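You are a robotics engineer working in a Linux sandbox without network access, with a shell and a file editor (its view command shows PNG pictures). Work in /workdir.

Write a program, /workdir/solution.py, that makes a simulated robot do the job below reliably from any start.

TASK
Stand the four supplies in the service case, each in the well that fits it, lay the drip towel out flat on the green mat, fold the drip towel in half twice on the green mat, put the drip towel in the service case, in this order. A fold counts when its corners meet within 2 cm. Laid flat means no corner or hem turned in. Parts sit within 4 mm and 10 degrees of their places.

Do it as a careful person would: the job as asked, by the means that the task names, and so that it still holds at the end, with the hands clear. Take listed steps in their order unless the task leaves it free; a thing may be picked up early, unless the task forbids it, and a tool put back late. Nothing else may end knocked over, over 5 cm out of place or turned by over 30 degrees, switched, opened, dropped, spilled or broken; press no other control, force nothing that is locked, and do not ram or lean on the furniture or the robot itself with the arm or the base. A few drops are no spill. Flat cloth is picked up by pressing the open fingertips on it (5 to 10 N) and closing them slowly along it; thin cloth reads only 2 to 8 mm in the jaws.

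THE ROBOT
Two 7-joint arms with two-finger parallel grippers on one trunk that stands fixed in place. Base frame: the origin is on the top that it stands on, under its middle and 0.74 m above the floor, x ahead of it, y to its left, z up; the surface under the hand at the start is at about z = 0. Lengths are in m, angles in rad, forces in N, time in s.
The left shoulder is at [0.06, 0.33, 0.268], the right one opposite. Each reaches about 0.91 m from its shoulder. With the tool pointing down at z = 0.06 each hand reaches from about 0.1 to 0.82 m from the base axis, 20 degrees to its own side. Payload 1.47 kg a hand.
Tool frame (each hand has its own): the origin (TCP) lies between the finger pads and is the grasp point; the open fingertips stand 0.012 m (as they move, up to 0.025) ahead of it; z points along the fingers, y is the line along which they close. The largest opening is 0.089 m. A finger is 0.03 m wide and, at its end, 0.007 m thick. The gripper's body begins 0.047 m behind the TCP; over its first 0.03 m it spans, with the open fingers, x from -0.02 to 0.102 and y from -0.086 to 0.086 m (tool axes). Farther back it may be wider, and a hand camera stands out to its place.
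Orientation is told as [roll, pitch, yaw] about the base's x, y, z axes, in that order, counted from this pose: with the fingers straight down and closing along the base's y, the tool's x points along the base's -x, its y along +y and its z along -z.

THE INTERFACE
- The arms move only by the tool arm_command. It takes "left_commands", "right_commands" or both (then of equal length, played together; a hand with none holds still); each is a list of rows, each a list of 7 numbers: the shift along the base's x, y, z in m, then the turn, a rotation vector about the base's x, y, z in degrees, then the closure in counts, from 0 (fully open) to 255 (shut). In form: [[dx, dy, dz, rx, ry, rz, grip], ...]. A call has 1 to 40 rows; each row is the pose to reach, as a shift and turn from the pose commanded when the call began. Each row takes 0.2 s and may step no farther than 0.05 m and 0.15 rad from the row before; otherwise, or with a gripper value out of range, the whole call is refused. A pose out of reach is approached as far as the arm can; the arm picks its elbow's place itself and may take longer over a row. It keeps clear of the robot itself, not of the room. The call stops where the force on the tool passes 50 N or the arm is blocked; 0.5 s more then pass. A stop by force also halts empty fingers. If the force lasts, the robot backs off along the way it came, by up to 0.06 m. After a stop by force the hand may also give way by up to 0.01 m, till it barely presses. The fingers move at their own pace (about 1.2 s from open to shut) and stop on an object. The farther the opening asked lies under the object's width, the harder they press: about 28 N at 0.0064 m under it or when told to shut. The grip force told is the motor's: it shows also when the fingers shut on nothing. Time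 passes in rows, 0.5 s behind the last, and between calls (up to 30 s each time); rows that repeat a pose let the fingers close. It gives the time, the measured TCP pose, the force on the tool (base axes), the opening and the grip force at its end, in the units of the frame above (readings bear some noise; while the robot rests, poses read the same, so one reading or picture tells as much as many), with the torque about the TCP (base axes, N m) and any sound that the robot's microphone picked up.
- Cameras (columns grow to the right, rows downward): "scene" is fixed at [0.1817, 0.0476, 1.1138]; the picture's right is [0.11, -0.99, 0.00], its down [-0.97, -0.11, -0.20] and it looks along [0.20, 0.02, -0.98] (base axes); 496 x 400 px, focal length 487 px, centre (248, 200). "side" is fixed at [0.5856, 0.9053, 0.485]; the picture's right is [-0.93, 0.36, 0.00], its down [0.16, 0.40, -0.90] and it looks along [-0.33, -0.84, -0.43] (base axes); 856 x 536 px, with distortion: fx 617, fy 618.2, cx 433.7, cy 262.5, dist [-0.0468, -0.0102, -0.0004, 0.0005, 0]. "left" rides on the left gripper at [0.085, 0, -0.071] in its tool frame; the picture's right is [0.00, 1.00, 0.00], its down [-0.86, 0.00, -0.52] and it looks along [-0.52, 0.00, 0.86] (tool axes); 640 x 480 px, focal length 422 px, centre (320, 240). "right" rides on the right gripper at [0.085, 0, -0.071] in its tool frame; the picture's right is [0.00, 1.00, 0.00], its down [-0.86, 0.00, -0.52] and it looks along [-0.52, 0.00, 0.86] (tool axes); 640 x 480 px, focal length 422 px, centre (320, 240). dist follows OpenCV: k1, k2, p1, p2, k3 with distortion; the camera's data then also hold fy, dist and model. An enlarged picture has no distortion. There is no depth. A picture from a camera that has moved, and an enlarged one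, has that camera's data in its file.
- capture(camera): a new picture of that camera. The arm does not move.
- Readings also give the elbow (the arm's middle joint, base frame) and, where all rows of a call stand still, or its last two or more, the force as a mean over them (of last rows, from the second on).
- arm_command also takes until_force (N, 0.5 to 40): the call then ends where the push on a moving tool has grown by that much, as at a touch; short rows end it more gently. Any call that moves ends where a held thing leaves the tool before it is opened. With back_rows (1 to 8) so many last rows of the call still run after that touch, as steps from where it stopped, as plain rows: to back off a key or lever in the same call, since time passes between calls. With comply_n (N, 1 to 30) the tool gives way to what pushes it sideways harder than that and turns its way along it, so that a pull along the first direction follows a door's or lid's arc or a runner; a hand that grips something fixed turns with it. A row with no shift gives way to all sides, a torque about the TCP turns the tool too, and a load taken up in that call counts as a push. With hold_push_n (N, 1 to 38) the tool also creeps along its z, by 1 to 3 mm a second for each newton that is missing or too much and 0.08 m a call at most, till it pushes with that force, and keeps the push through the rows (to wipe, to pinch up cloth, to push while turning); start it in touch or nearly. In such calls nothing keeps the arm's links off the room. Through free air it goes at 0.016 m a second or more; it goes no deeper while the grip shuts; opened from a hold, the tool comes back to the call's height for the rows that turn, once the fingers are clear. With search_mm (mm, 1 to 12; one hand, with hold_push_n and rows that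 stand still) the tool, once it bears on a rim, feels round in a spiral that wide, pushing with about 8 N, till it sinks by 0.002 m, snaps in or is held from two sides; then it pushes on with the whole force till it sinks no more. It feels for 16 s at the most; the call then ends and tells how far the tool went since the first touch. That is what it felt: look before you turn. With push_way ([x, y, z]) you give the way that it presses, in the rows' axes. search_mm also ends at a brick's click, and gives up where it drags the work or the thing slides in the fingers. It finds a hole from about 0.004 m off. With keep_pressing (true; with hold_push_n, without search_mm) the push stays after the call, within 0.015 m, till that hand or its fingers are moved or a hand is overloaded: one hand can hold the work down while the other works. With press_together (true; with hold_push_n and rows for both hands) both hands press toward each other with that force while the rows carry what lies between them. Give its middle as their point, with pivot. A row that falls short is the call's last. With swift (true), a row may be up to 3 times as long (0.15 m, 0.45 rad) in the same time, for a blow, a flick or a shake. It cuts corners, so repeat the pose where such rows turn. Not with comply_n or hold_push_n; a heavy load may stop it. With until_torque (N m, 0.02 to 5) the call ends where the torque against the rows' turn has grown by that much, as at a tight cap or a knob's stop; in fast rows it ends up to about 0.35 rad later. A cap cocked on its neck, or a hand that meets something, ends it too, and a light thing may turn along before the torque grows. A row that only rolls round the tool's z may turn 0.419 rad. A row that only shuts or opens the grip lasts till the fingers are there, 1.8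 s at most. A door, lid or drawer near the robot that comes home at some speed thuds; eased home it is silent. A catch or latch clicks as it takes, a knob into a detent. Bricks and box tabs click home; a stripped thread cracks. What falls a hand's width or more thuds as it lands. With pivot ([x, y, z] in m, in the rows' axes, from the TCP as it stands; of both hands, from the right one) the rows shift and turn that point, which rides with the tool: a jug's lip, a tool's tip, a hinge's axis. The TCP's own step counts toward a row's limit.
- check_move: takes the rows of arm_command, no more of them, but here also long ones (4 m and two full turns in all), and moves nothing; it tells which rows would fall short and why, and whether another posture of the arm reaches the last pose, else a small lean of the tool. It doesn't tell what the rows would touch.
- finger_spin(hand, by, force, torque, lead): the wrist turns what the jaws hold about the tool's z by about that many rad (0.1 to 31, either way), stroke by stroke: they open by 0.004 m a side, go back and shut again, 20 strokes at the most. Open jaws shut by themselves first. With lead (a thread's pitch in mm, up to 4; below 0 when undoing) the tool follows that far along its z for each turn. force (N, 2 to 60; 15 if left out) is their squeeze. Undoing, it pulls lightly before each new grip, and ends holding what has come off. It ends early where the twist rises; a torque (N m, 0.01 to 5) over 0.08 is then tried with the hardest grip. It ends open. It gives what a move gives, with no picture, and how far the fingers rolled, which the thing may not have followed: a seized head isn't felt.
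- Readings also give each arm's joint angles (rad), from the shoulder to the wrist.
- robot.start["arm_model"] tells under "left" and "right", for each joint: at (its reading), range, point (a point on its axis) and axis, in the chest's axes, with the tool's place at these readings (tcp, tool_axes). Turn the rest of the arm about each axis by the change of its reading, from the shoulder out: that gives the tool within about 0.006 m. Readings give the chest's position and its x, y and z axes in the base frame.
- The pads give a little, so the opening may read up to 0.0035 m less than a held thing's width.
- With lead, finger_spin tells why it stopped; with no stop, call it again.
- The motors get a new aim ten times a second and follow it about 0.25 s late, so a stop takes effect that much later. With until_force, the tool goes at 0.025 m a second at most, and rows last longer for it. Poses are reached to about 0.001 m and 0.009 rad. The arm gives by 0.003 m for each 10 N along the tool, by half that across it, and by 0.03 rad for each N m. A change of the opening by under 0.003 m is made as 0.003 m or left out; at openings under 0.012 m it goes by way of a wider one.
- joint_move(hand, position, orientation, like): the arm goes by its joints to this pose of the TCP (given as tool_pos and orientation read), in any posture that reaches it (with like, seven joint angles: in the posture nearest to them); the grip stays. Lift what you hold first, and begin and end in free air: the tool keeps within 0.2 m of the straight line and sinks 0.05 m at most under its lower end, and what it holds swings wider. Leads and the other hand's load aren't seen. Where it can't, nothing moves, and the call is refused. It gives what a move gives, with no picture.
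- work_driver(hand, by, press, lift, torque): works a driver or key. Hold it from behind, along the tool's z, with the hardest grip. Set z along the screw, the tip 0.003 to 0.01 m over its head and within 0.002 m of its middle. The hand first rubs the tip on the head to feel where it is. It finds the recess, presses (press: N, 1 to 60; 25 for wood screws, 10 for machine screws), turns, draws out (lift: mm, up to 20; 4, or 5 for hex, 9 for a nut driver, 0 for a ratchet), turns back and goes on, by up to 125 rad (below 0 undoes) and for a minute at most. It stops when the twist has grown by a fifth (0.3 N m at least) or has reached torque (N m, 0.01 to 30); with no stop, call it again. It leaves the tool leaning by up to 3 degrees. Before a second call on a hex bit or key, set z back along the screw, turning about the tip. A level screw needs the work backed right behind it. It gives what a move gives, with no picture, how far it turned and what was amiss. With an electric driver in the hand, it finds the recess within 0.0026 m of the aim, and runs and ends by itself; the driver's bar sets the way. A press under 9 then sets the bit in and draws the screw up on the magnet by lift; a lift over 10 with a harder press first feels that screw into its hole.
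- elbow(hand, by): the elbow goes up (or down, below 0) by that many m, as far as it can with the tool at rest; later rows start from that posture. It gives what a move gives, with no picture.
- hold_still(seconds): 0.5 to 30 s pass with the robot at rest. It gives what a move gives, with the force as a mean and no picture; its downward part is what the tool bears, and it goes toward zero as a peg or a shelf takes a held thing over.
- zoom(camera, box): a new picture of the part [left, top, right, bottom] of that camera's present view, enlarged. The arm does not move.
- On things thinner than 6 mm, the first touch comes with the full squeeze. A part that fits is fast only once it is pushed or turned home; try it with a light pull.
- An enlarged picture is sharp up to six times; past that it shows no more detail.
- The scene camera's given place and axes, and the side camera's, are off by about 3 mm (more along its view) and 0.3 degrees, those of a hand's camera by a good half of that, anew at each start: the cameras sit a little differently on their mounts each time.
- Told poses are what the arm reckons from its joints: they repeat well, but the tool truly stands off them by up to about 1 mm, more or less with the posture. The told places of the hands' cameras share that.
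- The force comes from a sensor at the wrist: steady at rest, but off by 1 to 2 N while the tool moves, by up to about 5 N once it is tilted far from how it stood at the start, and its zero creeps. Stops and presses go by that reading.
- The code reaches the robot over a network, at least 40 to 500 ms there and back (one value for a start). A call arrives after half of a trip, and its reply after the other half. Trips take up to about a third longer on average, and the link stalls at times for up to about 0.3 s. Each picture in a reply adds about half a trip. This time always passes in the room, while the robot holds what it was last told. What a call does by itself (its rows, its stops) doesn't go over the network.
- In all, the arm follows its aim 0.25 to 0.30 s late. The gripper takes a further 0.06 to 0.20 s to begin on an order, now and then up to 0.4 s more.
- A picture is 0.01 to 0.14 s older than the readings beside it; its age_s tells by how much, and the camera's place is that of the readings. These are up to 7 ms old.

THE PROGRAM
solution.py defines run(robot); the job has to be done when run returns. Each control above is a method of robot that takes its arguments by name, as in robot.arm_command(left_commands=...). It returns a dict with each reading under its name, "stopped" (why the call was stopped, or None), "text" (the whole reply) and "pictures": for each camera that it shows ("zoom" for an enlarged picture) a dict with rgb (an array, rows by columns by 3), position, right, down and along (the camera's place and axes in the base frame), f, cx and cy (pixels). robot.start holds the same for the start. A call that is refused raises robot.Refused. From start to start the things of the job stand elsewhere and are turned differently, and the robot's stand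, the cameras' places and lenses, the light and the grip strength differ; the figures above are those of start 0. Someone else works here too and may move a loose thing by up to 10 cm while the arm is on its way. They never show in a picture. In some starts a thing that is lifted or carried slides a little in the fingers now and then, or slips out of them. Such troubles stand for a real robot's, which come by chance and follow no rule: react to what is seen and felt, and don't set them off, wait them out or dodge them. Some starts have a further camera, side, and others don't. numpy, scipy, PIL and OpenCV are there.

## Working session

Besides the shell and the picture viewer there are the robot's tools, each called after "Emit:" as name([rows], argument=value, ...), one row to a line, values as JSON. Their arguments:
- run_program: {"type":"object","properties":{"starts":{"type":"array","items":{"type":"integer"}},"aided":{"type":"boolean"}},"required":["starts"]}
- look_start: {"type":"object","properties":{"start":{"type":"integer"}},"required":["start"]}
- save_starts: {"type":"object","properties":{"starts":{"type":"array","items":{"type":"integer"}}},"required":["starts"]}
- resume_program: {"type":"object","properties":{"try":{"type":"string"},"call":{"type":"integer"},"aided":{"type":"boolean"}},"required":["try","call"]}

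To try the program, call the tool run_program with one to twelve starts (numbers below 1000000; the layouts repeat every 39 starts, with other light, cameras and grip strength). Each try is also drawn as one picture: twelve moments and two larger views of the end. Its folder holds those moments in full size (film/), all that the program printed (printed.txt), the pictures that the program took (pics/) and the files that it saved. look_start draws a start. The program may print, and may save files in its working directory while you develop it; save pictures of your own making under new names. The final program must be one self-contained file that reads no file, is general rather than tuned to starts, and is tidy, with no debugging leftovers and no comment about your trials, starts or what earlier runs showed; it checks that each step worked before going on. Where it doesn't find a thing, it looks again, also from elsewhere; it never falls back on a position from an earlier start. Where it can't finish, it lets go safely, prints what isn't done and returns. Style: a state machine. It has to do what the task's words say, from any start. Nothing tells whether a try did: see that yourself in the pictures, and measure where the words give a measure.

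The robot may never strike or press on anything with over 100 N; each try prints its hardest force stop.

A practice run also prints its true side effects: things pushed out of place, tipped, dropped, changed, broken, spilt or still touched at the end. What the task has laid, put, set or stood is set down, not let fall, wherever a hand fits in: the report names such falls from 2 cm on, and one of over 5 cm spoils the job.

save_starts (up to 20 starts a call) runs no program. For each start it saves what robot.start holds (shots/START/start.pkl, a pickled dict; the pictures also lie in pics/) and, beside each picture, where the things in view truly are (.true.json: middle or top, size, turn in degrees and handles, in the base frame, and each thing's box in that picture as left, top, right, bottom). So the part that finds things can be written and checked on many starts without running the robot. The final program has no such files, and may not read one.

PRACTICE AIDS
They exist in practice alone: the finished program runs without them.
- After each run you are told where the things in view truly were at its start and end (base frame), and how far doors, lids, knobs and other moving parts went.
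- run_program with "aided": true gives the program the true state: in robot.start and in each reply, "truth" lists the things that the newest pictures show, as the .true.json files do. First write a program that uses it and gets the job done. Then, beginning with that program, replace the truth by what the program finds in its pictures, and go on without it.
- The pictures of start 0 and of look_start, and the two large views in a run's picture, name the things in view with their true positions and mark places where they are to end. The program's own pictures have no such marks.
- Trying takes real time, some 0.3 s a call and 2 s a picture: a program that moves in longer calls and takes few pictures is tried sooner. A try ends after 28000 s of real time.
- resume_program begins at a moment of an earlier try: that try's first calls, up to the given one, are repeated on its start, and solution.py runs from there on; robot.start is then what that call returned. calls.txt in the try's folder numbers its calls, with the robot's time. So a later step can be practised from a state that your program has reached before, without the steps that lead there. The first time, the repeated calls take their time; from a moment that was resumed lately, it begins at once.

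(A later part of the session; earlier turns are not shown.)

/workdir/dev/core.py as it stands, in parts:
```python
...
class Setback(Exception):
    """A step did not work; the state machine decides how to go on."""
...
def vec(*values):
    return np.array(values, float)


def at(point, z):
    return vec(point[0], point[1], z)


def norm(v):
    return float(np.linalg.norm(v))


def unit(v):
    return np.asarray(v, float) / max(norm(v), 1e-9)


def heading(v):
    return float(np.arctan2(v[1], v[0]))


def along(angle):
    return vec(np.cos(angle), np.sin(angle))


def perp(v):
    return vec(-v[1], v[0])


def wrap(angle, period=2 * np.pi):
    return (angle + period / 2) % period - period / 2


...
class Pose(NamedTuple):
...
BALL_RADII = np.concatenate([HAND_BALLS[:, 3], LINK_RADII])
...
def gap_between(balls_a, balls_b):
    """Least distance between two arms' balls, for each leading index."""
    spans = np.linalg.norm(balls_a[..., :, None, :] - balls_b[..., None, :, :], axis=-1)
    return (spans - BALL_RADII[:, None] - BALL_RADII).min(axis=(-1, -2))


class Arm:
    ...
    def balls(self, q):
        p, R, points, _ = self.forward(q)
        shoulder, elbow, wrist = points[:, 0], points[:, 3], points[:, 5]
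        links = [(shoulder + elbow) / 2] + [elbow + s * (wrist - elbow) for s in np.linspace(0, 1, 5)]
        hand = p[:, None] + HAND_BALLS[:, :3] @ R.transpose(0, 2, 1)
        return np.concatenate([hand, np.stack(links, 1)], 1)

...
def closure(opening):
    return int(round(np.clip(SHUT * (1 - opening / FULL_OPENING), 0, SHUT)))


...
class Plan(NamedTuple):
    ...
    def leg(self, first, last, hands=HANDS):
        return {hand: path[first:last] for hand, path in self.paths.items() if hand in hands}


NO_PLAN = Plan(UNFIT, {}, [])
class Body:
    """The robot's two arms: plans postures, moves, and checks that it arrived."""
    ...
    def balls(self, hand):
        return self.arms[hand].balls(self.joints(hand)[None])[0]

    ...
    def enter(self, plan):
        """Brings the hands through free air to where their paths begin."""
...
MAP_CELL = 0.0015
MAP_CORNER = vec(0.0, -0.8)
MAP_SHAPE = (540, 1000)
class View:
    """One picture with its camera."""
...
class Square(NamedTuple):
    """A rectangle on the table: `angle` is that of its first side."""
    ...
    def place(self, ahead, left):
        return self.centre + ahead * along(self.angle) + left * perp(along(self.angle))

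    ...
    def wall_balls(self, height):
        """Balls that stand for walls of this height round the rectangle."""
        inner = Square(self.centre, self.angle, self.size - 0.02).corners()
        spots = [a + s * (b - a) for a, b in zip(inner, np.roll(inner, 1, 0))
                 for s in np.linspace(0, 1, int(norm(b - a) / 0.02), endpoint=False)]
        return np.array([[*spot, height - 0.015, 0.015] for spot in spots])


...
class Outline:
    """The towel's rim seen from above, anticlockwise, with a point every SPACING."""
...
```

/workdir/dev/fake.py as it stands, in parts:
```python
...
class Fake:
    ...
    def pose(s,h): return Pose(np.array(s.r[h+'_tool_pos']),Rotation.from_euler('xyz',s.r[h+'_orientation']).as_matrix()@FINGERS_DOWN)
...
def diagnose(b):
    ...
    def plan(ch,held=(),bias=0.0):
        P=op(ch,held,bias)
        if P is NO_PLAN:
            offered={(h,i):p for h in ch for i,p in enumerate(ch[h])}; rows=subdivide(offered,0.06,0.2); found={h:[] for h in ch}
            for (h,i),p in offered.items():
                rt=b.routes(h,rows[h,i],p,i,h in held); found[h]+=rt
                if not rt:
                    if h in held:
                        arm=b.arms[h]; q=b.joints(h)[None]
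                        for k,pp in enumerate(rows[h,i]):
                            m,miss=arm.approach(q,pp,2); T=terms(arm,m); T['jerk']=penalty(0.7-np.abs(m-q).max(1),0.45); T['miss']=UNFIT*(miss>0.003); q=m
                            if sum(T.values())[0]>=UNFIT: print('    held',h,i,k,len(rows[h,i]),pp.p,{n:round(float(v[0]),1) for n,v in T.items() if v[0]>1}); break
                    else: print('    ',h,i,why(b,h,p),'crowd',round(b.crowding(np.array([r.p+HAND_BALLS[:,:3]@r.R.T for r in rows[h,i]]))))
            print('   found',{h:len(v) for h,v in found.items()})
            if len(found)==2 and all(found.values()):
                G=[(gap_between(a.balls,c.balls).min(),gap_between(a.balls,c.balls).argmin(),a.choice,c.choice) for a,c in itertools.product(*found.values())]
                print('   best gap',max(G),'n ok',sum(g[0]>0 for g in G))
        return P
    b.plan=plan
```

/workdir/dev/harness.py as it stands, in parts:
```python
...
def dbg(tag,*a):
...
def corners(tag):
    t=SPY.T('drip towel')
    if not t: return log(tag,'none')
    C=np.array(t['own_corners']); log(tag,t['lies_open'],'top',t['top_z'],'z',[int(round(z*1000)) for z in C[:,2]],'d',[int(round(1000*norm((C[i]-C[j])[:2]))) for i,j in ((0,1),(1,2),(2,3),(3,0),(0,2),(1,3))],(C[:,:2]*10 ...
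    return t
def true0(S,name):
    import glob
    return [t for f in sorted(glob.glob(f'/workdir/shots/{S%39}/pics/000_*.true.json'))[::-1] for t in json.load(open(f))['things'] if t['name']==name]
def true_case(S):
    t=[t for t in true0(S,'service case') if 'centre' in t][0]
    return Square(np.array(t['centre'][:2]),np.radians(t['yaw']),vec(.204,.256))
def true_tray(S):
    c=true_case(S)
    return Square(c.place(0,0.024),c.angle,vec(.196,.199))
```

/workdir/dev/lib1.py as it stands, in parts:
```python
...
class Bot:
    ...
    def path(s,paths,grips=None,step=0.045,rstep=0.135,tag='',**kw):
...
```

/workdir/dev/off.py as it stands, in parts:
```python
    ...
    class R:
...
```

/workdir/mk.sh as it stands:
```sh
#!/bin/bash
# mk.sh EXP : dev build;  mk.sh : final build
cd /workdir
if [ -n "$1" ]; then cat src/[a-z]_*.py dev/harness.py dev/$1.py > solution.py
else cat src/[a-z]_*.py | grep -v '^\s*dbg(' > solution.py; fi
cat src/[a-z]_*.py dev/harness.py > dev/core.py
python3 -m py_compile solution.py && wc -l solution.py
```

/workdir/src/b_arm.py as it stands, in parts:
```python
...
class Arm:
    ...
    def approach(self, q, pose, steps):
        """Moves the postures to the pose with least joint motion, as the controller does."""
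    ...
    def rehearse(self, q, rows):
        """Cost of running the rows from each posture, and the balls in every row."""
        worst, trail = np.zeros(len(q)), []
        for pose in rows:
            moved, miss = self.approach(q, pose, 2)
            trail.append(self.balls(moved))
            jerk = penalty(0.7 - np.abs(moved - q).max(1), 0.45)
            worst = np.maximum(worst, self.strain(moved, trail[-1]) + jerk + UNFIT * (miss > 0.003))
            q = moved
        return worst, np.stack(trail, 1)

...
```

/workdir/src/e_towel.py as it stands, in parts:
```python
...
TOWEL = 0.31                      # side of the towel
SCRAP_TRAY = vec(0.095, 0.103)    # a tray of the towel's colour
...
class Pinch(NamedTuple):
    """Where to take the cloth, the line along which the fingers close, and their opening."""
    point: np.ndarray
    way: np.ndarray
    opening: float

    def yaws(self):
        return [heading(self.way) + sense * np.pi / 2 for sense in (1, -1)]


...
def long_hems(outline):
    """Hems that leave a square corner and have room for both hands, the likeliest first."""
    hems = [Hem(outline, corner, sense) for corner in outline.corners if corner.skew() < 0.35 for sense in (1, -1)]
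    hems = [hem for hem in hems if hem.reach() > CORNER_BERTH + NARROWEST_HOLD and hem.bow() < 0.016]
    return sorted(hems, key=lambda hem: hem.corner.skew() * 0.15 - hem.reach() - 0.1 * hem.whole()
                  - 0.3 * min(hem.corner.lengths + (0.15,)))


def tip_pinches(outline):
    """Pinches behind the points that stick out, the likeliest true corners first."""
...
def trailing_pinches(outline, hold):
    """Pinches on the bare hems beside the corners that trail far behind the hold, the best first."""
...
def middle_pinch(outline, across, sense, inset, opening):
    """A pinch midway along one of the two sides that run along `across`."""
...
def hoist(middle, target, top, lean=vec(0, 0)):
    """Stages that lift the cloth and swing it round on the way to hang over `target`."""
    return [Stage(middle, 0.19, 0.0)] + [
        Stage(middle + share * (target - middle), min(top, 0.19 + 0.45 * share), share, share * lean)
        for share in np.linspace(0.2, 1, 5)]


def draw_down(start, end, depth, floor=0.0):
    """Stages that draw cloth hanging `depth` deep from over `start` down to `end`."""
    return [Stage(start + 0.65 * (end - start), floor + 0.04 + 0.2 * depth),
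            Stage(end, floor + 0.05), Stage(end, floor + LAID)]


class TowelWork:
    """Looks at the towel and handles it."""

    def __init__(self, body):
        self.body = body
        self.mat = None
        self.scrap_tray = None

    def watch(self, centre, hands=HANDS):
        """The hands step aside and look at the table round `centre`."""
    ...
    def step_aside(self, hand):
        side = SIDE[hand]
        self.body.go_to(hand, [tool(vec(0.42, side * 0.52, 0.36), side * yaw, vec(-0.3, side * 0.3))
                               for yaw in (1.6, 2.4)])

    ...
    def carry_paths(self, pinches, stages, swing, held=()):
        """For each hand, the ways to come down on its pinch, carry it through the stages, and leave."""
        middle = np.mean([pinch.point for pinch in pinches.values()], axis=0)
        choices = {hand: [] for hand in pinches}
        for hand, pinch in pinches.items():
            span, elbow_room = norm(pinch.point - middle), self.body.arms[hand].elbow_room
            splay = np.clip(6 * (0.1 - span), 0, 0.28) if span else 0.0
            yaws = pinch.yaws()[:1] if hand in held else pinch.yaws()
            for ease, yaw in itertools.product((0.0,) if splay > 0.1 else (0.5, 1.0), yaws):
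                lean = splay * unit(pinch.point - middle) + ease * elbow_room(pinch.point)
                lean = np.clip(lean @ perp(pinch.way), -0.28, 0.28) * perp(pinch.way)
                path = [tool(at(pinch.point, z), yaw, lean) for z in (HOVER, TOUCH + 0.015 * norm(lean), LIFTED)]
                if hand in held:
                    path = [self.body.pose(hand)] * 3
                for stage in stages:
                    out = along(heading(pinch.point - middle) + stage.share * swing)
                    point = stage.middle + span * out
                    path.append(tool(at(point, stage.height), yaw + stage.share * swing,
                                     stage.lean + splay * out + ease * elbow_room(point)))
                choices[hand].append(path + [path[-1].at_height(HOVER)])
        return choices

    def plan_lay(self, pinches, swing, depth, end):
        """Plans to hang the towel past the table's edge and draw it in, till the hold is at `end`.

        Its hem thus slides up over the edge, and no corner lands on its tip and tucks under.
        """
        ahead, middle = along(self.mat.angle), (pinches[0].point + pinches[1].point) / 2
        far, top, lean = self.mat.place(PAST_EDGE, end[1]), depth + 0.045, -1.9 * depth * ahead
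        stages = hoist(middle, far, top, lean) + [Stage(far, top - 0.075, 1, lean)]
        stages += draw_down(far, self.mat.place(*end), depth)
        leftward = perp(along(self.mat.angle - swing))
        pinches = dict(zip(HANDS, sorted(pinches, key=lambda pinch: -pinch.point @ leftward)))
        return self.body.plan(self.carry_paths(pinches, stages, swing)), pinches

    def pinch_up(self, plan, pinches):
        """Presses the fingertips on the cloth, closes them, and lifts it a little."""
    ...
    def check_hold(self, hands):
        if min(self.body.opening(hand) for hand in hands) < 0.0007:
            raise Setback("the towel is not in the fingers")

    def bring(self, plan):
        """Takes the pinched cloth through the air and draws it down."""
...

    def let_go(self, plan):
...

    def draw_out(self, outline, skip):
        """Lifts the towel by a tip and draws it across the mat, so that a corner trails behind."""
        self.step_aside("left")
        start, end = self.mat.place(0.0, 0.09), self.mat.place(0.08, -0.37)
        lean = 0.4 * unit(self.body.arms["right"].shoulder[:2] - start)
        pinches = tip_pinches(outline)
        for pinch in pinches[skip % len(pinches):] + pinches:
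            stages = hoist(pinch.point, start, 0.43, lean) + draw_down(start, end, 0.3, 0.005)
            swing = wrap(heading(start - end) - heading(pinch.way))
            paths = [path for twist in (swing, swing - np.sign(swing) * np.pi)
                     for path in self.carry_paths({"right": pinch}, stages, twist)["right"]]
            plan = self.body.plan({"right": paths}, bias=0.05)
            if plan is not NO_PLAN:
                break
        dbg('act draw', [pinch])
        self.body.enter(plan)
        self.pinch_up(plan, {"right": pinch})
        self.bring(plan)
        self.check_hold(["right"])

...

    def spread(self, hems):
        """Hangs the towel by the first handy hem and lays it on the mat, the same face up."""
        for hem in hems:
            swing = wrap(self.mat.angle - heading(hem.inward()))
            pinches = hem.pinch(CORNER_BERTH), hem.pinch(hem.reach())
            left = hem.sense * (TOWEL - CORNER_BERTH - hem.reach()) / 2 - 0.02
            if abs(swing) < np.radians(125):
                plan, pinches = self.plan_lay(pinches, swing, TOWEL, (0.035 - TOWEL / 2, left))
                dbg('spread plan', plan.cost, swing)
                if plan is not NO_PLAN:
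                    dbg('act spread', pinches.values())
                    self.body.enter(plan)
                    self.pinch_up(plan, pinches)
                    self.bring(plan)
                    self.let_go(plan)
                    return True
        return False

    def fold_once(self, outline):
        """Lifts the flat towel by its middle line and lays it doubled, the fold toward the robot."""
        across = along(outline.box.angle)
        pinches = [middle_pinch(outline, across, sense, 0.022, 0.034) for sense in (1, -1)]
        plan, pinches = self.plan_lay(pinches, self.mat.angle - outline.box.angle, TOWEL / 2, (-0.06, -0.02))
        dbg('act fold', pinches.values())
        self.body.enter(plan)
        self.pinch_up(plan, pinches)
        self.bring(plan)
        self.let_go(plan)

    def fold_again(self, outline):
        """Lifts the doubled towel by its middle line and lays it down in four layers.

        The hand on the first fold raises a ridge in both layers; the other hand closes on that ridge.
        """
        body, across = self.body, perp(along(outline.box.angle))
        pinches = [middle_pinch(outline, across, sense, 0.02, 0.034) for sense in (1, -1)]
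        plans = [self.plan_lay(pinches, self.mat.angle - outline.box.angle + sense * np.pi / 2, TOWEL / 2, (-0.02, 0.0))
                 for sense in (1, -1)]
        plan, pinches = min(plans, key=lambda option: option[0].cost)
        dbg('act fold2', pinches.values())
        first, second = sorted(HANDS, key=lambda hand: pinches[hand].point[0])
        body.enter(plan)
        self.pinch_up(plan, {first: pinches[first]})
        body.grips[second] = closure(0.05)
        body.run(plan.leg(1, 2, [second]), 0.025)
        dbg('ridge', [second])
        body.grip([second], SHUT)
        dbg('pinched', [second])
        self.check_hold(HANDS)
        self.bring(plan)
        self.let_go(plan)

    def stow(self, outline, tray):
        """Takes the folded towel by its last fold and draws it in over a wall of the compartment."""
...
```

```bash
cd /workdir && python3 - <<'E'
s=open('src/e_towel.py').read()
a=s.index("    def draw_out(self, outline, skip):"); b=s.index("    def spread(self, hems):")
s=s[:a]+'''    def opening_stages(self, middle):
        near = self.mat.place(max(-0.13, 0.245 - self.mat.centre[0]), -0.05)
        return hoist(middle, near, 0.31) + draw_down(near, self.mat.place(0.2, -0.05), 0.25)

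    def draw_out(self, outline, skip):
        """Lifts the towel by a tip and draws it across the mat, so that a corner trails behind."""
        self.step_aside("left")
        start, end = self.mat.place(0.02, 0.06), self.mat.place(0.06, -0.37)
        shoulder, half_hold = self.body.arms["right"].shoulder[:2], 0.135 * perp(along(self.mat.angle))
        sequel = [at(stage.middle - half_hold, stage.height) for stage in self.opening_stages(end + half_hold)]
        pinches = tip_pinches(outline)
        for pinch in pinches[skip % len(pinches):] + pinches:
            swing, paths = wrap(heading(start - end) - heading(pinch.way)), []
            for twist, lean in itertools.product((swing, swing - np.sign(swing) * np.pi), (0.4, 0.8)):
                stages = hoist(pinch.point, start, 0.43, lean * unit(shoulder - start))
                stages += draw_down(start, end, 0.3, 0.005)
                paths += self.carry_paths({"right": pinch}, stages, twist)["right"]
            plan = self.body.plan({"right": [path + [Pose(p, path[-1].R) for p in sequel] for path in paths]})
            if plan is not NO_PLAN:
                plan = plan._replace(paths=plan.leg(0, -len(sequel)))
                break
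        dbg('act draw', [pinch])
        self.body.enter(plan)
        self.pinch_up(plan, {"right": pinch})
        self.bring(plan)
        self.check_hold(["right"])

    def open_out(self):
        """With the tip still in the right hand, takes a trailing hem too and lays the towel out wide."""
        body = self.body
        hold = body.pose("right")
        held = Pinch(hold.p[:2], -hold.R[:2, 1], 0.0)
        outline, _ = self.outline(self.watch(self.mat.place(0, -0.08), ["left"]))
        for pinch in trailing_pinches(outline, held.point):
            stages = self.opening_stages((pinch.point + held.point) / 2)
            swing = wrap(self.mat.angle + np.pi / 2 - heading(pinch.point - held.point))
            paths = self.carry_paths({"left": pinch, "right": held}, stages, swing, ["right"])
            paths["right"].append([Pose(pose.p, hold.R) for pose in paths["right"][0]])
            plan = body.plan(paths, held=["right"])
            if plan is not NO_PLAN:
                dbg('act open', [pinch])
                body.enter(plan)
                self.pinch_up(plan, {"left": pinch})
                self.bring(plan)
                return self.let_go(plan)
        dbg('act none', [])
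        raise Setback("no hem trails behind the towel")

'''+s[b:]
open('src/e_towel.py','w').write(s)
s=open('dev/fake.py').read()
s=s.replace("print('   best gap',max(G),'n ok',sum(g[0]>0 for g in G))","""print('   best gap',max(G),'n ok',sum(g[0]>0 for g in G))
                a,c=max(itertools.product(*found.values()),key=lambda t:gap_between(t[0].balls,t[1].balls).min()); k=max(G)[1]
                D=np.linalg.norm(a.balls[k][:,None]-c.balls[k][None],axis=-1)-BALL_RADII[:,None]-BALL_RADII; print('   balls',np.unravel_index(D.argmin(),D.shape),len(a.balls))""")
open('dev/fake.py','w').write(s)
E
./mk.sh exp15; cd dev;  python3 t3.py 0 6 13 20 26 36 2>&1 | cut -c1-200
```

```text
1177 solution.py
0 draw ok 3.923290967941284
open ok 0.9783508777618408
     left 1 row 14/31 at [0.562 0.052 0.355] {'q7': 1002.4} crowd 0
     left 3 row 14/31 at [0.562 0.052 0.355] {'q7': 1002.4} crowd 0
   found {'left': 12, 'right': 24}
   best gap (np.float64(-0.03858827295592258), np.int64(5), 0, 2) n ok 0
   balls (np.int64(6), np.int64(14)) 31
spread True 4.060356616973877
f1 1.064087152481079
     right 1 row 15/27 at [ 0.64  -0.043  0.2  ] {'jerk': 0.5, 'miss': 1000.0} crowd 0
   found {'left': 12, 'right': 6}
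   best gap (np.float64(-0.005720655779004505), np.int64(12), 0, 0) n ok 0
   balls (np.int64(4), np.int64(7)) 27
   found {'left': 9, 'right': 12}
   best gap (np.float64(-0.004329423350092801), np.int64(14), 1, 1) n ok 0
   balls (np.int64(4), np.int64(7)) 27
0 SETBACK no posture reaches the place ['                                           ~~~~~~~~~~~~^^^^^^^^^^^^^^^^^^^^^^^^^^^^^^^^^^^^^^', '  File "/workdir/dev/core.py", line 1006, in fold_again', '   
6 draw ok 3.9101402759552
open ok 1.1408069133758545
     left 1 row 14/31 at [0.562 0.052 0.355] {'q7': 1002.4} crowd 0
     left 3 row 14/31 at [0.562 0.052 0.355] {'q7': 1002.4} crowd 0
   found {'left': 12, 'right': 24}
   best gap (np.float64(-0.03859061244091067), np.int64(5), 0, 2) n ok 0
   balls (np.int64(6), np.int64(14)) 31
spread True 4.455781698226929
f1 1.3996813297271729
     right 1 row 15/27 at [ 0.64  -0.043  0.2  ] {'jerk': 0.5, 'miss': 1000.0} crowd 0
   found {'left': 12, 'right': 6}
   best gap (np.float64(-0.0057203106059767195), np.int64(12), 0, 0) n ok 0
   balls (np.int64(4), np.int64(7)) 27
   found {'left': 9, 'right': 12}
   best gap (np.float64(-0.00432912847746178), np.int64(14), 1, 1) n ok 0
   balls (np.int64(4), np.int64(7)) 27
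6 SETBACK no posture reaches the place ['                                           ~~~~~~~~~~~~^^^^^^^^^^^^^^^^^^^^^^^^^^^^^^^^^^^^^^', '  File "/workdir/dev/core.py", line 1006, in fold_again', '   
13 draw ok 4.248891115188599
open ok 1.1968019008636475
     left 1 row 14/31 at [ 0.562 -0.048  0.355] {'q7': 1001.8} crowd 0
     left 3 row 14/31 at [ 0.562 -0.048  0.355] {'q7': 1001.8} crowd 0
     right 0 row 28/30 at [ 0.25  -0.202  0.082] {'q5': 1001.0} crowd 0
   found {'left': 12, 'right': 18}
   best gap (np.float64(-0.003123776332805646), np.int64(11), 2, 2) n ok 0
   balls (np.int64(7), np.int64(9)) 31
   found {'left': 24, 'right': 14}
   best gap (np.float64(-0.002298960858475037), np.int64(5), 3, 3) n ok 0
   balls (np.int64(14), np.int64(6)) 30
spread True 7.8277692794799805
f1 1.3778862953186035
     left 1 row 14/27 at [ 0.605 -0.031  0.2  ] {'jerk': 0.6, 'miss': 1000.0} crowd 0
   found {'left': 6, 'right': 12}
   best gap (np.float64(-0.005828276818110142), np.int64(12), 0, 0) n ok 0
   balls (np.int64(7), np.int64(4)) 27
f2 1.44767165184021
stow 1.1363253593444824 170.00000000000006 71
20 draw ok 1.7713568210601807
open ok 0.6127810478210449
   found {'left': 14, 'right': 24}
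   best gap (np.float64(-0.013134131471121656), np.int64(4), 2, 2) n ok 0
   balls (np.int64(6), np.int64(14)) 31
spread True 3.8867709636688232
f1 1.0660505294799805
   found {'left': 12, 'right': 12}
   best gap (np.float64(-0.004774841836202706), np.int64(14), 1, 1) n ok 0
   balls (np.int64(4), np.int64(7)) 27
f2 2.0178730487823486
stow 1.0092885494232178 179.40000000000003 74
26 draw ok 4.685067176818848
open ok 1.053267002105713
     left 0 no IK crowd 0
     left 1 no IK crowd 0
     left 2 no IK crowd 0
     left 3 no IK crowd 0
     right 0 row 28/30 at [ 0.25  -0.302  0.082] {'q5': 1001.5} crowd 0
     right 1 row 29/30 at [ 0.25  -0.302  0.13 ] {'q5': 1003.3, 'jerk': 0.3, 'miss': 1000.0} crowd 0
   found {'left': 0, 'right': 12}
spread True 3.4697518348693848
f1 1.3527295589447021
     left 1 row 14/27 at [ 0.605 -0.131  0.2  ] {'q7': 1002.9} crowd 0
   found {'left': 6, 'right': 12}
   best gap (np.float64(-0.0058212355988047915), np.int64(12), 0, 0) n ok 0
   balls (np.int64(7), np.int64(4)) 27
f2 2.083036184310913
stow 1.1086337566375732 167.20000000000002 69
36 draw ok 4.540703773498535
    held right 0 4 29 [ 0.43  -0.305  0.089] {'miss': 1000.0}
    held right 1 4 29 [ 0.43  -0.305  0.089] {'miss': 1000.0}
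    held right 2 4 29 [ 0.43  -0.305  0.089] {'miss': 1000.0}
   found {'left': 24, 'right': 0}
    held right 0 4 25 [ 0.43  -0.305  0.089] {'miss': 1000.0}
    held right 1 4 25 [ 0.43  -0.305  0.089] {'miss': 1000.0}
    held right 2 4 25 [ 0.43  -0.305  0.089] {'miss': 1000.0}
   found {'left': 24, 'right': 0}
36 SETBACK no hem trails behind the towel ['Traceback (most recent call last):', '  File "/workdir/dev/t3.py", line 23, in <module>', "    t0=time.time(); w.open_out(); print('open ok',time.time()-t0)
```

```bash
cd /workdir && python3 - <<'E'
s=open('src/e_towel.py').read()
s=s.replace('''        plans = [self.plan_lay(pinches, self.mat.angle - outline.box.angle + sense * np.pi / 2, TOWEL / 2, (-0.02, 0.0))
                 for sense in (1, -1)]
        plan, pinches = min(plans, key=lambda option: option[0].cost)
''','''        plan, pinches = handiest(
            self.plan_lay(pinches, self.mat.angle - outline.box.angle + sense * np.pi / 2, TOWEL / 2, (-0.02, left))
            for left in (0.0, -0.06, 0.06, -0.11) for sense in (1, -1))
''')
s=s.replace('''        plan, pinches = self.plan_lay(pinches, self.mat.angle - outline.box.angle, TOWEL / 2, (-0.06, -0.02))
''','''        plan, pinches = handiest(self.plan_lay(pinches, self.mat.angle - outline.box.angle, TOWEL / 2, (-0.06, left))
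                                 for left in (-0.02, 0.01, -0.045))
''')
s=s.replace('''class TowelWork:
''','''def handiest(options, enough=7.0):
    """Of options that each begin with a plan, the first that is cheap enough, or else the cheapest."""
    tried = []
    for option in options:
        tried.append(option)
        if option[0].cost < enough:
            break
    return min(tried, key=lambda option: option[0].cost)


class TowelWork:
''')
open('src/e_towel.py','w').write(s)
E
./mk.sh exp15; cd dev; cat > t3.py <<'E'
from fake import *
import sys
COST=[]
core.dbg=lambda t,*a:(COST.append(a[0]) if t=='enter' else None)
def poly(pts):
    blob=np.zeros(MAP_SHAPE,np.uint8); cv2.fillPoly(blob,[((pts-MAP_CORNER)/MAP_CELL)[:,::-1].astype(np.int32)],1); return Outline(blob)
def sq(c,a,b_,ang): return poly(Square(c,ang,vec(a,b_)).corners())
for S in map(int,sys.argv[1:]):
    rng=np.random.default_rng(S)
    R=Fake(S); b=Body(R); w=TowelWork(b); R.verbose=bool(os.environ.get("V"))
    t=true0(S,'green mat')[0]; w.mat=Square(np.array(t['top'][:2]),0.0,vec(.42,.42))
    b.obstacles['case']=true_case(S).wall_balls(0.03); b.obstacles['scrap']=Square(w.mat.place(-0.16,-0.285),0,SCRAP_TRAY).wall_balls(0.025)
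    tw=true0(S,'drip towel'); o=poly(np.array(tw[0]['corners'])[:,:2]) if tw else sq(w.mat.place(0.05,-0.3),0.2,0.13,0.2)
    b.picture=lambda h:View(R.start['pictures']['left'])
    if os.environ.get('D'): diagnose(b)
    out=[]
    def step(name,f):
        try:
            w.watch(w.mat.place(0,-0.25) if name=='draw' else w.mat.centre) if name!='open' else None
            t0=time.time(); r=f(); out.append(f"{name} {COST[-1]:.1f}/{time.time()-t0:.0f}s"+(' FALSE' if r is False else ''))
        except Setback as e: out.append(f'{name} FAIL {e}')
    step('draw',lambda:w.draw_out(o,0))
    hold=b.pose('right').p[:2]; way=unit(w.mat.place(0,0.09)-hold); n=perp(way)
    pts=np.array([hold-0.04*way,hold,hold+0.38*way,hold]); pts[1]=pts[2]-0.15*way+0.15*n; pts[3]=pts[2]-0.15*way-0.15*n
    w.outline=lambda s:(poly(pts),True)
    step('open',w.open_out)
    step('spread',lambda:w.spread(long_hems(sq(w.mat.place(0.06,-0.05),.31,.31,rng.uniform(-0.6,0.6)))))
    step('f1',lambda:w.fold_once(sq(w.mat.place(0.02,-0.02),.31,.31,rng.normal(0,0.05))))
    step('f2',lambda:w.fold_again(sq(w.mat.place(0.01,-0.02),.155,.31,rng.normal(0,0.04))))
    step('stow',lambda:w.stow(sq(w.mat.place(0.05,0.0),.155,.155,rng.normal(0,0.04)),true_tray(S)))
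    print(S,' | '.join(out),flush=True)
E
export OMP_NUM_THREADS=1; (python3 t3.py 0 1 2 4 5 9 10 13 20 > /tmp/a.txt 2>&1 & python3 t3.py 24 26 29 30 32 33 35 36 38 > /tmp/b.txt 2>&1; wait); cat /tmp/a.txt /tmp/b.txt
```

```text
1188 solution.py
0 draw 0.7/5s | open 0.6/1s | spread 2.3/2s | f1 0.5/1s | f2 FAIL no posture reaches the place | stow 0.5/1s
1 draw 0.9/4s | open 1.1/1s | spread 3.7/2s | f1 0.6/1s | f2 2.5/1s | stow 0.6/1s
2 draw 0.4/4s | open 0.4/1s | spread 2.8/3s | f1 0.5/1s | f2 FAIL no posture reaches the place | stow 0.5/1s
4 draw 1.3/3s | open 0.5/1s | spread 2.0/3s | f1 0.5/1s | f2 FAIL no posture reaches the place | stow 0.4/1s
5 draw 0.6/4s | open FAIL no hem trails behind the towel | spread 1.5/2s | f1 0.5/1s | f2 FAIL no posture reaches the place | stow 0.7/1s
9 draw 2.8/3s | open 0.3/1s | spread 2.2/1s | f1 0.5/1s | f2 4.1/2s | stow 0.5/1s
10 draw 3.0/4s | open 0.3/1s | spread 2.6/5s | f1 1.5/1s | f2 FAIL no posture reaches the place | stow 0.4/1s
13 draw 0.4/4s | open 0.6/1s | spread 2.7/2s | f1 0.6/1s | f2 5.9/1s | stow 0.6/1s
20 draw 0.5/3s | open FAIL no hem trails behind the towel | spread 3.2/1s | f1 0.7/1s | f2 5.2/1s | stow 1.1/1s
24 draw 0.8/4s | open 0.5/1s | spread 1.8/3s | f1 1.1/1s | f2 FAIL no posture reaches the place | stow 0.6/1s
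26 draw 4.3/4s | open 1.4/1s | spread 3.7/4s | f1 0.7/1s | f2 2.2/1s | stow 0.6/1s
29 draw 0.5/3s | open 0.4/1s | spread 2.2/1s | f1 0.5/1s | f2 FAIL no posture reaches the place | stow 0.7/1s
30 draw 1.4/3s | open 0.6/1s | spread 3.1/1s | f1 0.6/1s | f2 FAIL no posture reaches the place | stow 0.2/2s
32 draw 2.4/5s | open 1.3/1s | spread 2.9/1s | f1 0.6/1s | f2 4.4/1s | stow 0.4/1s
33 draw 0.5/5s | open FAIL no hem trails behind the towel | spread 1.4/3s | f1 1.4/2s | f2 FAIL no posture reaches the place | stow 1.3/2s
35 draw 0.6/4s | open 0.4/1s | spread 1.8/2s | f1 0.6/1s | f2 FAIL no posture reaches the place | stow 0.3/1s
36 draw 0.5/4s | open 0.4/1s | spread 1.9/1s | f1 0.5/1s | f2 FAIL no posture reaches the place | stow 0.9/1s
38 draw 0.5/7s | open 0.4/1s | spread 2.6/2s | f1 0.7/1s | f2 5.2/1s | stow 1.0/1s
```

```bash
cd /workdir/dev; D=1 python3 t3.py 0 5 2>&1 | cut -c1-200
```

```text
     right 1 row 15/27 at [ 0.64  -0.042  0.2  ] {'jerk': 0.5, 'miss': 1000.0} crowd 0
   found {'left': 12, 'right': 6}
   best gap (np.float64(-0.005967018768156987), np.int64(12), 0, 0) n ok 0
   balls (np.int64(4), np.int64(7)) 27
   found {'left': 8, 'right': 12}
   best gap (np.float64(-0.0045894524942258486), np.int64(14), 1, 1) n ok 0
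   balls (np.int64(4), np.int64(7)) 27
     right 1 row 26/27 at [ 0.35  -0.102  0.13 ] {'q5': 1001.0} crowd 0
   found {'left': 12, 'right': 6}
   best gap (np.float64(-0.00597045107518894), np.int64(12), 0, 0) n ok 0
   balls (np.int64(4), np.int64(7)) 27
     left 1 row 15/27 at [0.64  0.012 0.2  ] {'miss': 1000.0} crowd 0
   found {'left': 6, 'right': 12}
   best gap (np.float64(-0.006066919070998988), np.int64(12), 0, 0) n ok 0
   balls (np.int64(7), np.int64(4)) 27
     right 1 row 15/27 at [0.64  0.018 0.2  ] {'q1': 0.2, 'miss': 1000.0} crowd 0
   found {'left': 12, 'right': 6}
   best gap (np.float64(-0.005977051906587011), np.int64(12), 0, 0) n ok 0
   balls (np.int64(4), np.int64(7)) 27
   found {'left': 7, 'right': 12}
   best gap (np.float64(-0.004659371804118462), np.int64(14), 1, 1) n ok 0
   balls (np.int64(4), np.int64(7)) 27
     right 1 row 25/27 at [ 0.35  -0.152  0.082] {'q5': 1001.2} crowd 0
   found {'left': 12, 'right': 6}
   best gap (np.float64(-0.005974131814361697), np.int64(12), 0, 0) n ok 0
   balls (np.int64(4), np.int64(7)) 27
     left 1 row 14/27 at [ 0.605 -0.03   0.2  ] {'jerk': 0.6, 'miss': 1000.0} crowd 0
   found {'left': 6, 'right': 12}
   best gap (np.float64(-0.006069764649982379), np.int64(12), 0, 0) n ok 0
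   balls (np.int64(7), np.int64(4)) 27
0 draw 0.7/5s | open 0.6/1s | spread 2.3/1s | f1 0.5/1s | f2 FAIL no posture reaches the place | stow 0.5/1s
    held right 0 4 29 [ 0.43  -0.305  0.089] {'miss': 1000.0}
    held right 1 4 29 [ 0.43  -0.305  0.089] {'miss': 1000.0}
    held right 2 4 29 [ 0.43  -0.305  0.089] {'miss': 1000.0}
   found {'left': 24, 'right': 0}
    held right 0 4 25 [ 0.43  -0.305  0.089] {'miss': 1000.0}
    held right 1 4 25 [ 0.43  -0.305  0.089] {'miss': 1000.0}
    held right 2 4 25 [ 0.43  -0.305  0.089] {'miss': 1000.0}
   found {'left': 24, 'right': 0}
     left 1 row 17/35 at [0.572 0.102 0.355] {'q7': 1002.1} crowd 0
     left 3 row 17/35 at [0.572 0.102 0.355] {'q7': 1002.1} crowd 0
   found {'left': 12, 'right': 24}
   best gap (np.float64(-0.03836717076897483), np.int64(5), 0, 2) n ok 0
   balls (np.int64(6), np.int64(14)) 35
     right 1 row 15/27 at [0.64  0.007 0.2  ] {'miss': 1000.0} crowd 0
   found {'left': 12, 'right': 6}
   best gap (np.float64(-0.005932765315963817), np.int64(12), 0, 0) n ok 0
   balls (np.int64(4), np.int64(7)) 27
   found {'left': 8, 'right': 12}
   best gap (np.float64(-0.005807661773067657), np.int64(12), 0, 0) n ok 0
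   balls (np.int64(7), np.int64(4)) 27
     right 1 row 15/27 at [ 0.64  -0.053  0.2  ] {'jerk': 0.2, 'miss': 1000.0} crowd 0
   found {'left': 12, 'right': 6}
   best gap (np.float64(-0.005927242274069294), np.int64(12), 0, 0) n ok 0
   balls (np.int64(4), np.int64(7)) 27
     left 1 row 25/27 at [0.35  0.063 0.082] {'q5': 1001.1} crowd 0
   found {'left': 6, 'right': 12}
   best gap (np.float64(-0.00580723943327785), np.int64(12), 0, 0) n ok 0
   balls (np.int64(7), np.int64(4)) 27
     right 1 row 14/27 at [0.605 0.061 0.2  ] {'miss': 1000.0} crowd 0
   found {'left': 12, 'right': 6}
   best gap (np.float64(-0.005934061673008889), np.int64(12), 0, 0) n ok 0
   balls (np.int64(4), np.int64(7)) 27
   found {'left': 8, 'right': 12}
   best gap (np.float64(-0.00580904175398346), np.int64(12), 0, 0) n ok 0
   balls (np.int64(7), np.int64(4)) 27
   found {'left': 12, 'right': 8}
   best gap (np.float64(-0.004402570166969544), np.int64(14), 1, 1) n ok 0
   balls (np.int64(7), np.int64(4)) 27
     left 1 row 15/27 at [0.64  0.013 0.2  ] {'jerk': 0.4, 'miss': 1000.0} crowd 0
   found {'left': 6, 'right': 12}
   best gap (np.float64(-0.005809181752497616), np.int64(12), 0, 0) n ok 0
   balls (np.int64(7), np.int64(4)) 27
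5 draw 0.6/4s | open FAIL no hem trails behind the towel | spread 1.5/3s | f1 0.5/1s | f2 FAIL no posture reaches the place | stow 0.7/1s
```

```bash
cd /workdir && python3 - <<'E'
s=open('src/e_towel.py').read()
s=s.replace("depth + 0.045, -1.9 * depth * ahead","depth + 0.045, -0.59 * ahead")
open('src/e_towel.py','w').write(s)
E
./mk.sh exp15; cd dev; export OMP_NUM_THREADS=1; (python3 t3.py 0 1 2 4 5 9 10 13 20 > /tmp/a.txt 2>&1 & python3 t3.py 24 26 29 30 32 33 35 36 38 > /tmp/b.txt 2>&1; wait); cat /tmp/a.txt /tmp/b.txt; sed -i "s/step('open',w.open_out)/print(b.joints('right')) if R.verbose else 0; step('open',w.open_out)/" t3.py;  V=1 python3 t3.py 5 | head -12
```

```text
1188 solution.py
0 draw 0.7/4s | open 0.6/1s | spread 2.3/2s | f1 0.5/1s | f2 FAIL no posture reaches the place | stow 0.5/1s
1 draw 0.9/4s | open 1.1/1s | spread 3.7/2s | f1 0.6/1s | f2 2.6/1s | stow 0.6/1s
2 draw 0.4/4s | open 0.4/1s | spread 2.8/3s | f1 0.5/1s | f2 4.7/3s | stow 0.6/1s
4 draw 1.3/3s | open 0.5/1s | spread 2.0/2s | f1 0.5/1s | f2 FAIL no posture reaches the place | stow 0.4/1s
5 draw 0.6/5s | open FAIL no hem trails behind the towel | spread 1.5/3s | f1 0.5/1s | f2 4.8/1s | stow 0.7/1s
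9 draw 2.8/4s | open 0.3/1s | spread 2.2/2s | f1 0.5/1s | f2 4.7/2s | stow 0.5/1s
10 draw 3.0/4s | open 0.3/1s | spread 2.6/4s | f1 1.5/1s | f2 4.7/3s | stow 0.5/1s
13 draw 0.4/4s | open 0.6/1s | spread 2.7/2s | f1 0.6/1s | f2 5.9/1s | stow 0.6/2s
20 draw 0.5/3s | open FAIL no hem trails behind the towel | spread 3.2/1s | f1 0.7/1s | f2 6.5/2s | stow 0.9/1s
24 draw 0.8/4s | open 0.5/1s | spread 1.8/3s | f1 1.1/1s | f2 4.5/3s | stow 0.3/1s
26 draw 4.3/3s | open 1.4/1s | spread 3.7/3s | f1 0.7/1s | f2 2.1/1s | stow 0.6/1s
29 draw 0.5/3s | open 0.4/1s | spread 2.2/1s | f1 0.5/1s | f2 5.0/3s | stow 0.6/1s
30 draw 1.4/3s | open 0.6/1s | spread 3.1/2s | f1 0.5/1s | f2 4.6/5s | stow 0.4/1s
32 draw 2.4/4s | open 1.3/1s | spread 2.9/1s | f1 0.6/1s | f2 4.9/1s | stow 0.3/1s
33 draw 0.5/3s | open FAIL no hem trails behind the towel | spread 1.4/3s | f1 1.4/1s | f2 4.6/1s | stow 1.4/1s
35 draw 0.6/4s | open 0.4/1s | spread 1.8/3s | f1 0.5/1s | f2 FAIL no posture reaches the place | stow 0.3/2s
36 draw 0.5/5s | open 0.4/1s | spread 1.9/2s | f1 0.5/2s | f2 4.8/1s | stow 0.8/1s
38 draw 0.5/7s | open 0.4/1s | spread 2.6/3s | f1 0.7/1s | f2 7.3/5s | stow 1.0/1s
  joint left [0.393 0.08  0.39 ] [0.11 1.   1.67]
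  joint right [ 0.393 -0.369  0.39 ] [-0.09  0.83 -1.64]
  joint left [0.42 0.52 0.36] [-0.3   0.3   1.55]
  joint right [ 0.426 -0.191  0.13 ] [ 0.    0.   -0.12]
  cmd right 4 [ 0.426 -0.191  0.031] [ 0.   -0.   -0.12] 140.0 {}
  cmd right 6 [ 0.426 -0.191  0.031] [ 0.   -0.   -0.12] 255.0 {'hold_push_n': 7.0}
  cmd right 2 [ 0.426 -0.191  0.075] [ 0.   -0.   -0.12] 255.0 {}
  cmd right 24 [0.397 0.062 0.43 ] [-0.09  0.31 -2.48] 255.0 {}
  cmd right 27 [ 0.43  -0.305  0.038] [-0.   -0.02 -3.05] 255.0 {}
[ 1.092  0.151 -0.99   2.583  0.261  0.513 -0.217]
  joint left [0.393 0.169 0.39 ] [0.09 0.83 1.64]
  joint right [ 0.393 -0.119  0.39 ] [-0.09  0.83 -1.64]
```

```bash
cd /workdir && python3 - <<'E'
s=open('src/e_towel.py').read()
s=s.replace('''    opening: float

    def yaws''','''    opening: float
    splay: float = 0.0            # extra lean of the wrist away from the other hand

    def yaws''')
s=s.replace('''            splay = np.clip(6 * (0.1 - span), 0, 0.28) if span else 0.0
''','''            splay = pinch.splay + (np.clip(6 * (0.1 - span), 0, 0.26) if span else 0.0)
''')
s=s.replace('''                lean = np.clip(lean @ perp(pinch.way), -0.28, 0.28) * perp(pinch.way)
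''','''                most = 0.28 + pinch.splay
                lean = np.clip(lean @ perp(pinch.way), -most, most) * perp(pinch.way)
''')
s=s.replace('''        pinches = [middle_pinch(outline, across, sense, 0.02, 0.034) for sense in (1, -1)]
''','''        pinches = [middle_pinch(outline, across, 1, 0.02, 0.034),
                   middle_pinch(outline, across, -1, 0.02, 0.05)._replace(splay=0.17)]
''')
s=s.replace("body.grips[second] = closure(0.05)","body.grips[second] = closure(pinches[second].opening)")
open('src/e_towel.py','w').write(s)
s=open('src/b_arm.py').read()
s=s.replace("moved, miss = self.approach(q, pose, 2)","moved, miss = self.approach(q, pose, 3)")
open('src/b_arm.py','w').write(s)
E
./mk.sh exp15; cd dev; export OMP_NUM_THREADS=1; (python3 t3.py 0 1 2 4 5 9 10 13 20 > /tmp/a.txt 2>&1 & python3 t3.py 24 26 29 30 32 33 35 36 38 > /tmp/b.txt 2>&1; wait); cat /tmp/a.txt /tmp/b.txt;  V=1 python3 t3.py 0 | grep -A14 "0.31  .*0.13 " | tail -32
```

```text
1191 solution.py
0 draw 0.7/5s | open 0.6/1s | spread 2.1/2s | f1 0.5/1s | f2 2.1/1s | stow 0.5/1s
1 draw 0.9/5s | open 1.1/1s | spread 3.6/3s | f1 0.6/2s | f2 5.6/1s | stow 0.4/1s
2 draw 0.4/5s | open 0.4/1s | spread 2.8/3s | f1 0.5/1s | f2 2.0/1s | stow 0.5/1s
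4 draw 1.3/4s | open 0.5/1s | spread 1.9/3s | f1 0.5/1s | f2 2.5/1s | stow 0.4/1s
5 draw 0.6/4s | open 0.7/1s | spread 1.5/3s | f1 0.5/1s | f2 2.4/1s | stow 0.7/1s
9 draw 2.8/5s | open 0.3/1s | spread 2.2/2s | f1 0.5/2s | f2 2.1/1s | stow 0.3/1s
10 draw 3.0/5s | open 0.3/1s | spread 2.5/6s | f1 1.5/2s | f2 3.2/1s | stow 0.4/2s
13 draw 0.4/5s | open 0.6/1s | spread 2.7/3s | f1 0.6/2s | f2 2.5/1s | stow 0.6/1s
20 draw 0.5/3s | open 0.7/1s | spread 3.2/1s | f1 0.7/1s | f2 5.9/1s | stow 1.1/2s
24 draw 0.7/6s | open 0.5/1s | spread 1.8/3s | f1 1.1/1s | f2 2.8/1s | stow 0.6/2s
26 draw 4.3/5s | open 1.4/1s | spread 3.7/4s | f1 0.7/2s | f2 FAIL no posture reaches the place | stow 0.6/2s
29 draw 0.5/6s | open 0.4/2s | spread 2.2/2s | f1 0.5/1s | f2 2.4/1s | stow 0.6/2s
30 draw 1.0/5s | open 0.7/1s | spread 1.8/7s | f1 0.5/2s | f2 2.1/1s | stow 0.3/2s
32 draw 2.4/5s | open 1.3/1s | spread 2.9/2s | f1 0.6/1s | f2 2.6/1s | stow 0.3/1s
33 draw 0.5/5s | open 0.7/1s | spread 1.4/4s | f1 1.4/2s | f2 3.6/1s | stow 1.3/2s
35 draw 0.6/5s | open 0.5/1s | spread 1.8/4s | f1 0.5/2s | f2 3.0/1s | stow 0.3/2s
36 draw 0.5/6s | open 0.4/1s | spread 1.9/2s | f1 0.5/1s | f2 2.4/1s | stow 0.8/2s
38 draw 4.5/4s | open 1.4/1s | spread 0.3/5s FALSE | f1 0.8/1s | f2 5.3/1s | stow 1.0/1s
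  cmd right 16 [ 0.31  -0.138  0.033] [-0.13 -0.1  -1.56] 255.0 {}
  cmd left 1 [0.31  0.128 0.033] [-0.11  0.09 -1.58] 169.0 {}
  cmd right 1 [ 0.31  -0.138  0.033] [-0.13 -0.1  -1.56] 169.0 {}
  cmd left 4 [0.31  0.128 0.13 ] [-0.11  0.09 -1.58] 169.0 {}
  cmd right 4 [ 0.31  -0.138  0.13 ] [-0.13 -0.1  -1.56] 169.0 {}
  joint right [ 0.393 -0.169  0.39 ] [-0.09  0.83 -1.64]
  joint left [0.393 0.199 0.39 ] [0.09 0.83 1.64]
  cmd left 1 [0.393 0.199 0.39 ] [0.09 0.83 1.64] 0.0 {}
  cmd right 1 [ 0.393 -0.169  0.39 ] [-0.09  0.83 -1.64] 0.0 {}
  joint right [ 0.322 -0.007  0.13 ] [ 0.    0.26 -3.12]
  joint left [ 0.437 -0.004  0.13 ] [ 0.   -0.43 -3.12]
  cmd right 4 [ 0.322 -0.007  0.035] [ 0.    0.26 -3.12] 157.0 {}
  cmd right 6 [ 0.322 -0.007  0.035] [ 0.    0.26 -3.12] 255.0 {'hold_push_n': 7.0}
  cmd right 2 [ 0.322 -0.007  0.075] [-0.    0.26 -3.12] 255.0 {}
  cmd left 4 [ 0.437 -0.004  0.037] [ 0.   -0.43 -3.12] 111.0 {}
  cmd left 1 [ 0.437 -0.004  0.037] [ 0.   -0.43 -3.12] 255.0 {}
  cmd left 19 [0.64  0.072 0.2  ] [ 0.63 -0.4  -1.7 ] 255.0 {}
  cmd right 19 [ 0.64  -0.042  0.2  ] [ 0.6   0.24 -1.5 ] 255.0 {}
  cmd left 15 [0.35  0.072 0.033] [-0.   -0.43 -1.57] 255.0 {}
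```

```bash
cd /workdir && python3 - <<'E'
s=open('src/e_towel.py').read()
s=s.replace('''        pinches = [middle_pinch(outline, across, 1, 0.02, 0.034),
                   middle_pinch(outline, across, -1, 0.02, 0.05)._replace(splay=0.17)]
        plan, pinches = handiest(
            self.plan_lay(pinches, self.mat.angle - outline.box.angle + sense * np.pi / 2, TOWEL / 2, (-0.02, left))
            for left in (0.0, -0.06, 0.06, -0.11) for sense in (1, -1))
''','''        near, far = middle_pinch(outline, across, 1, 0.02, 0.034), middle_pinch(outline, across, -1, 0.02, 0.05)
        swing = self.mat.angle - outline.box.angle
        plan, pinches = handiest(
            self.plan_lay([near, far._replace(splay=splay)], swing + sense * np.pi / 2, TOWEL / 2, (-0.02, left))
            for left in (0.0, 0.06, -0.06) for splay in (0.17, 0.0) for sense in (1, -1))
''')
open('src/e_towel.py','w').write(s)
E
./mk.sh exp15; cd dev; export OMP_NUM_THREADS=1; (python3 t3.py 26 1 & D=1 python3 t3.py 38 | cut -c1-200; wait)
```

```text
1191 solution.py
26 draw 4.3/5s | open 1.4/1s | spread 3.7/4s | f1 0.7/2s | f2 2.4/2s | stow 0.6/1s
   found {'left': 15, 'right': 24}
   best gap (np.float64(-0.015193461770029733), np.int64(5), 2, 2) n ok 0
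   balls (np.int64(6), np.int64(14)) 31
     left 1 row 26/30 at [0.2   0.142 0.05 ] {'q7': 0.8, 'q4max': 1001.2} crowd 0
   found {'left': 18, 'right': 24}
   best gap (np.float64(-0.00867712339610164), np.int64(29), 0, 0) n ok 0
   balls (np.int64(6), np.int64(15)) 30
     left 1 row 26/30 at [0.2   0.142 0.05 ] {'q4': 0.2, 'q4max': 1001.5, 'col0': 0.2} crowd 0
   found {'left': 18, 'right': 16}
   best gap (np.float64(-0.028194927678115107), np.int64(4), 3, 3) n ok 0
   balls (np.int64(14), np.int64(6)) 30
     left 1 row 26/30 at [0.2   0.142 0.05 ] {'q7': 0.8, 'q4max': 1001.2} crowd 0
   found {'left': 18, 'right': 24}
   best gap (np.float64(-0.008676589621842222), np.int64(29), 0, 0) n ok 0
   balls (np.int64(6), np.int64(15)) 30
     left 1 row 26/30 at [0.2   0.142 0.05 ] {'q4': 0.2, 'q4max': 1001.5, 'col0': 0.2} crowd 0
   found {'left': 18, 'right': 16}
   best gap (np.float64(-0.028194927678115343), np.int64(4), 3, 3) n ok 0
   balls (np.int64(14), np.int64(6)) 30
   found {'left': 15, 'right': 24}
   best gap (np.float64(-0.014907702646655467), np.int64(5), 2, 2) n ok 0
   balls (np.int64(6), np.int64(14)) 31
38 draw 4.5/2s | open 1.4/1s | spread 0.3/12s FALSE | f1 0.8/1s | f2 5.3/1s | stow 1.0/1s
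1 draw 0.9/3s | open 1.1/1s | spread 3.6/2s | f1 0.6/1s | f2 5.6/1s | stow 0.4/1s
```

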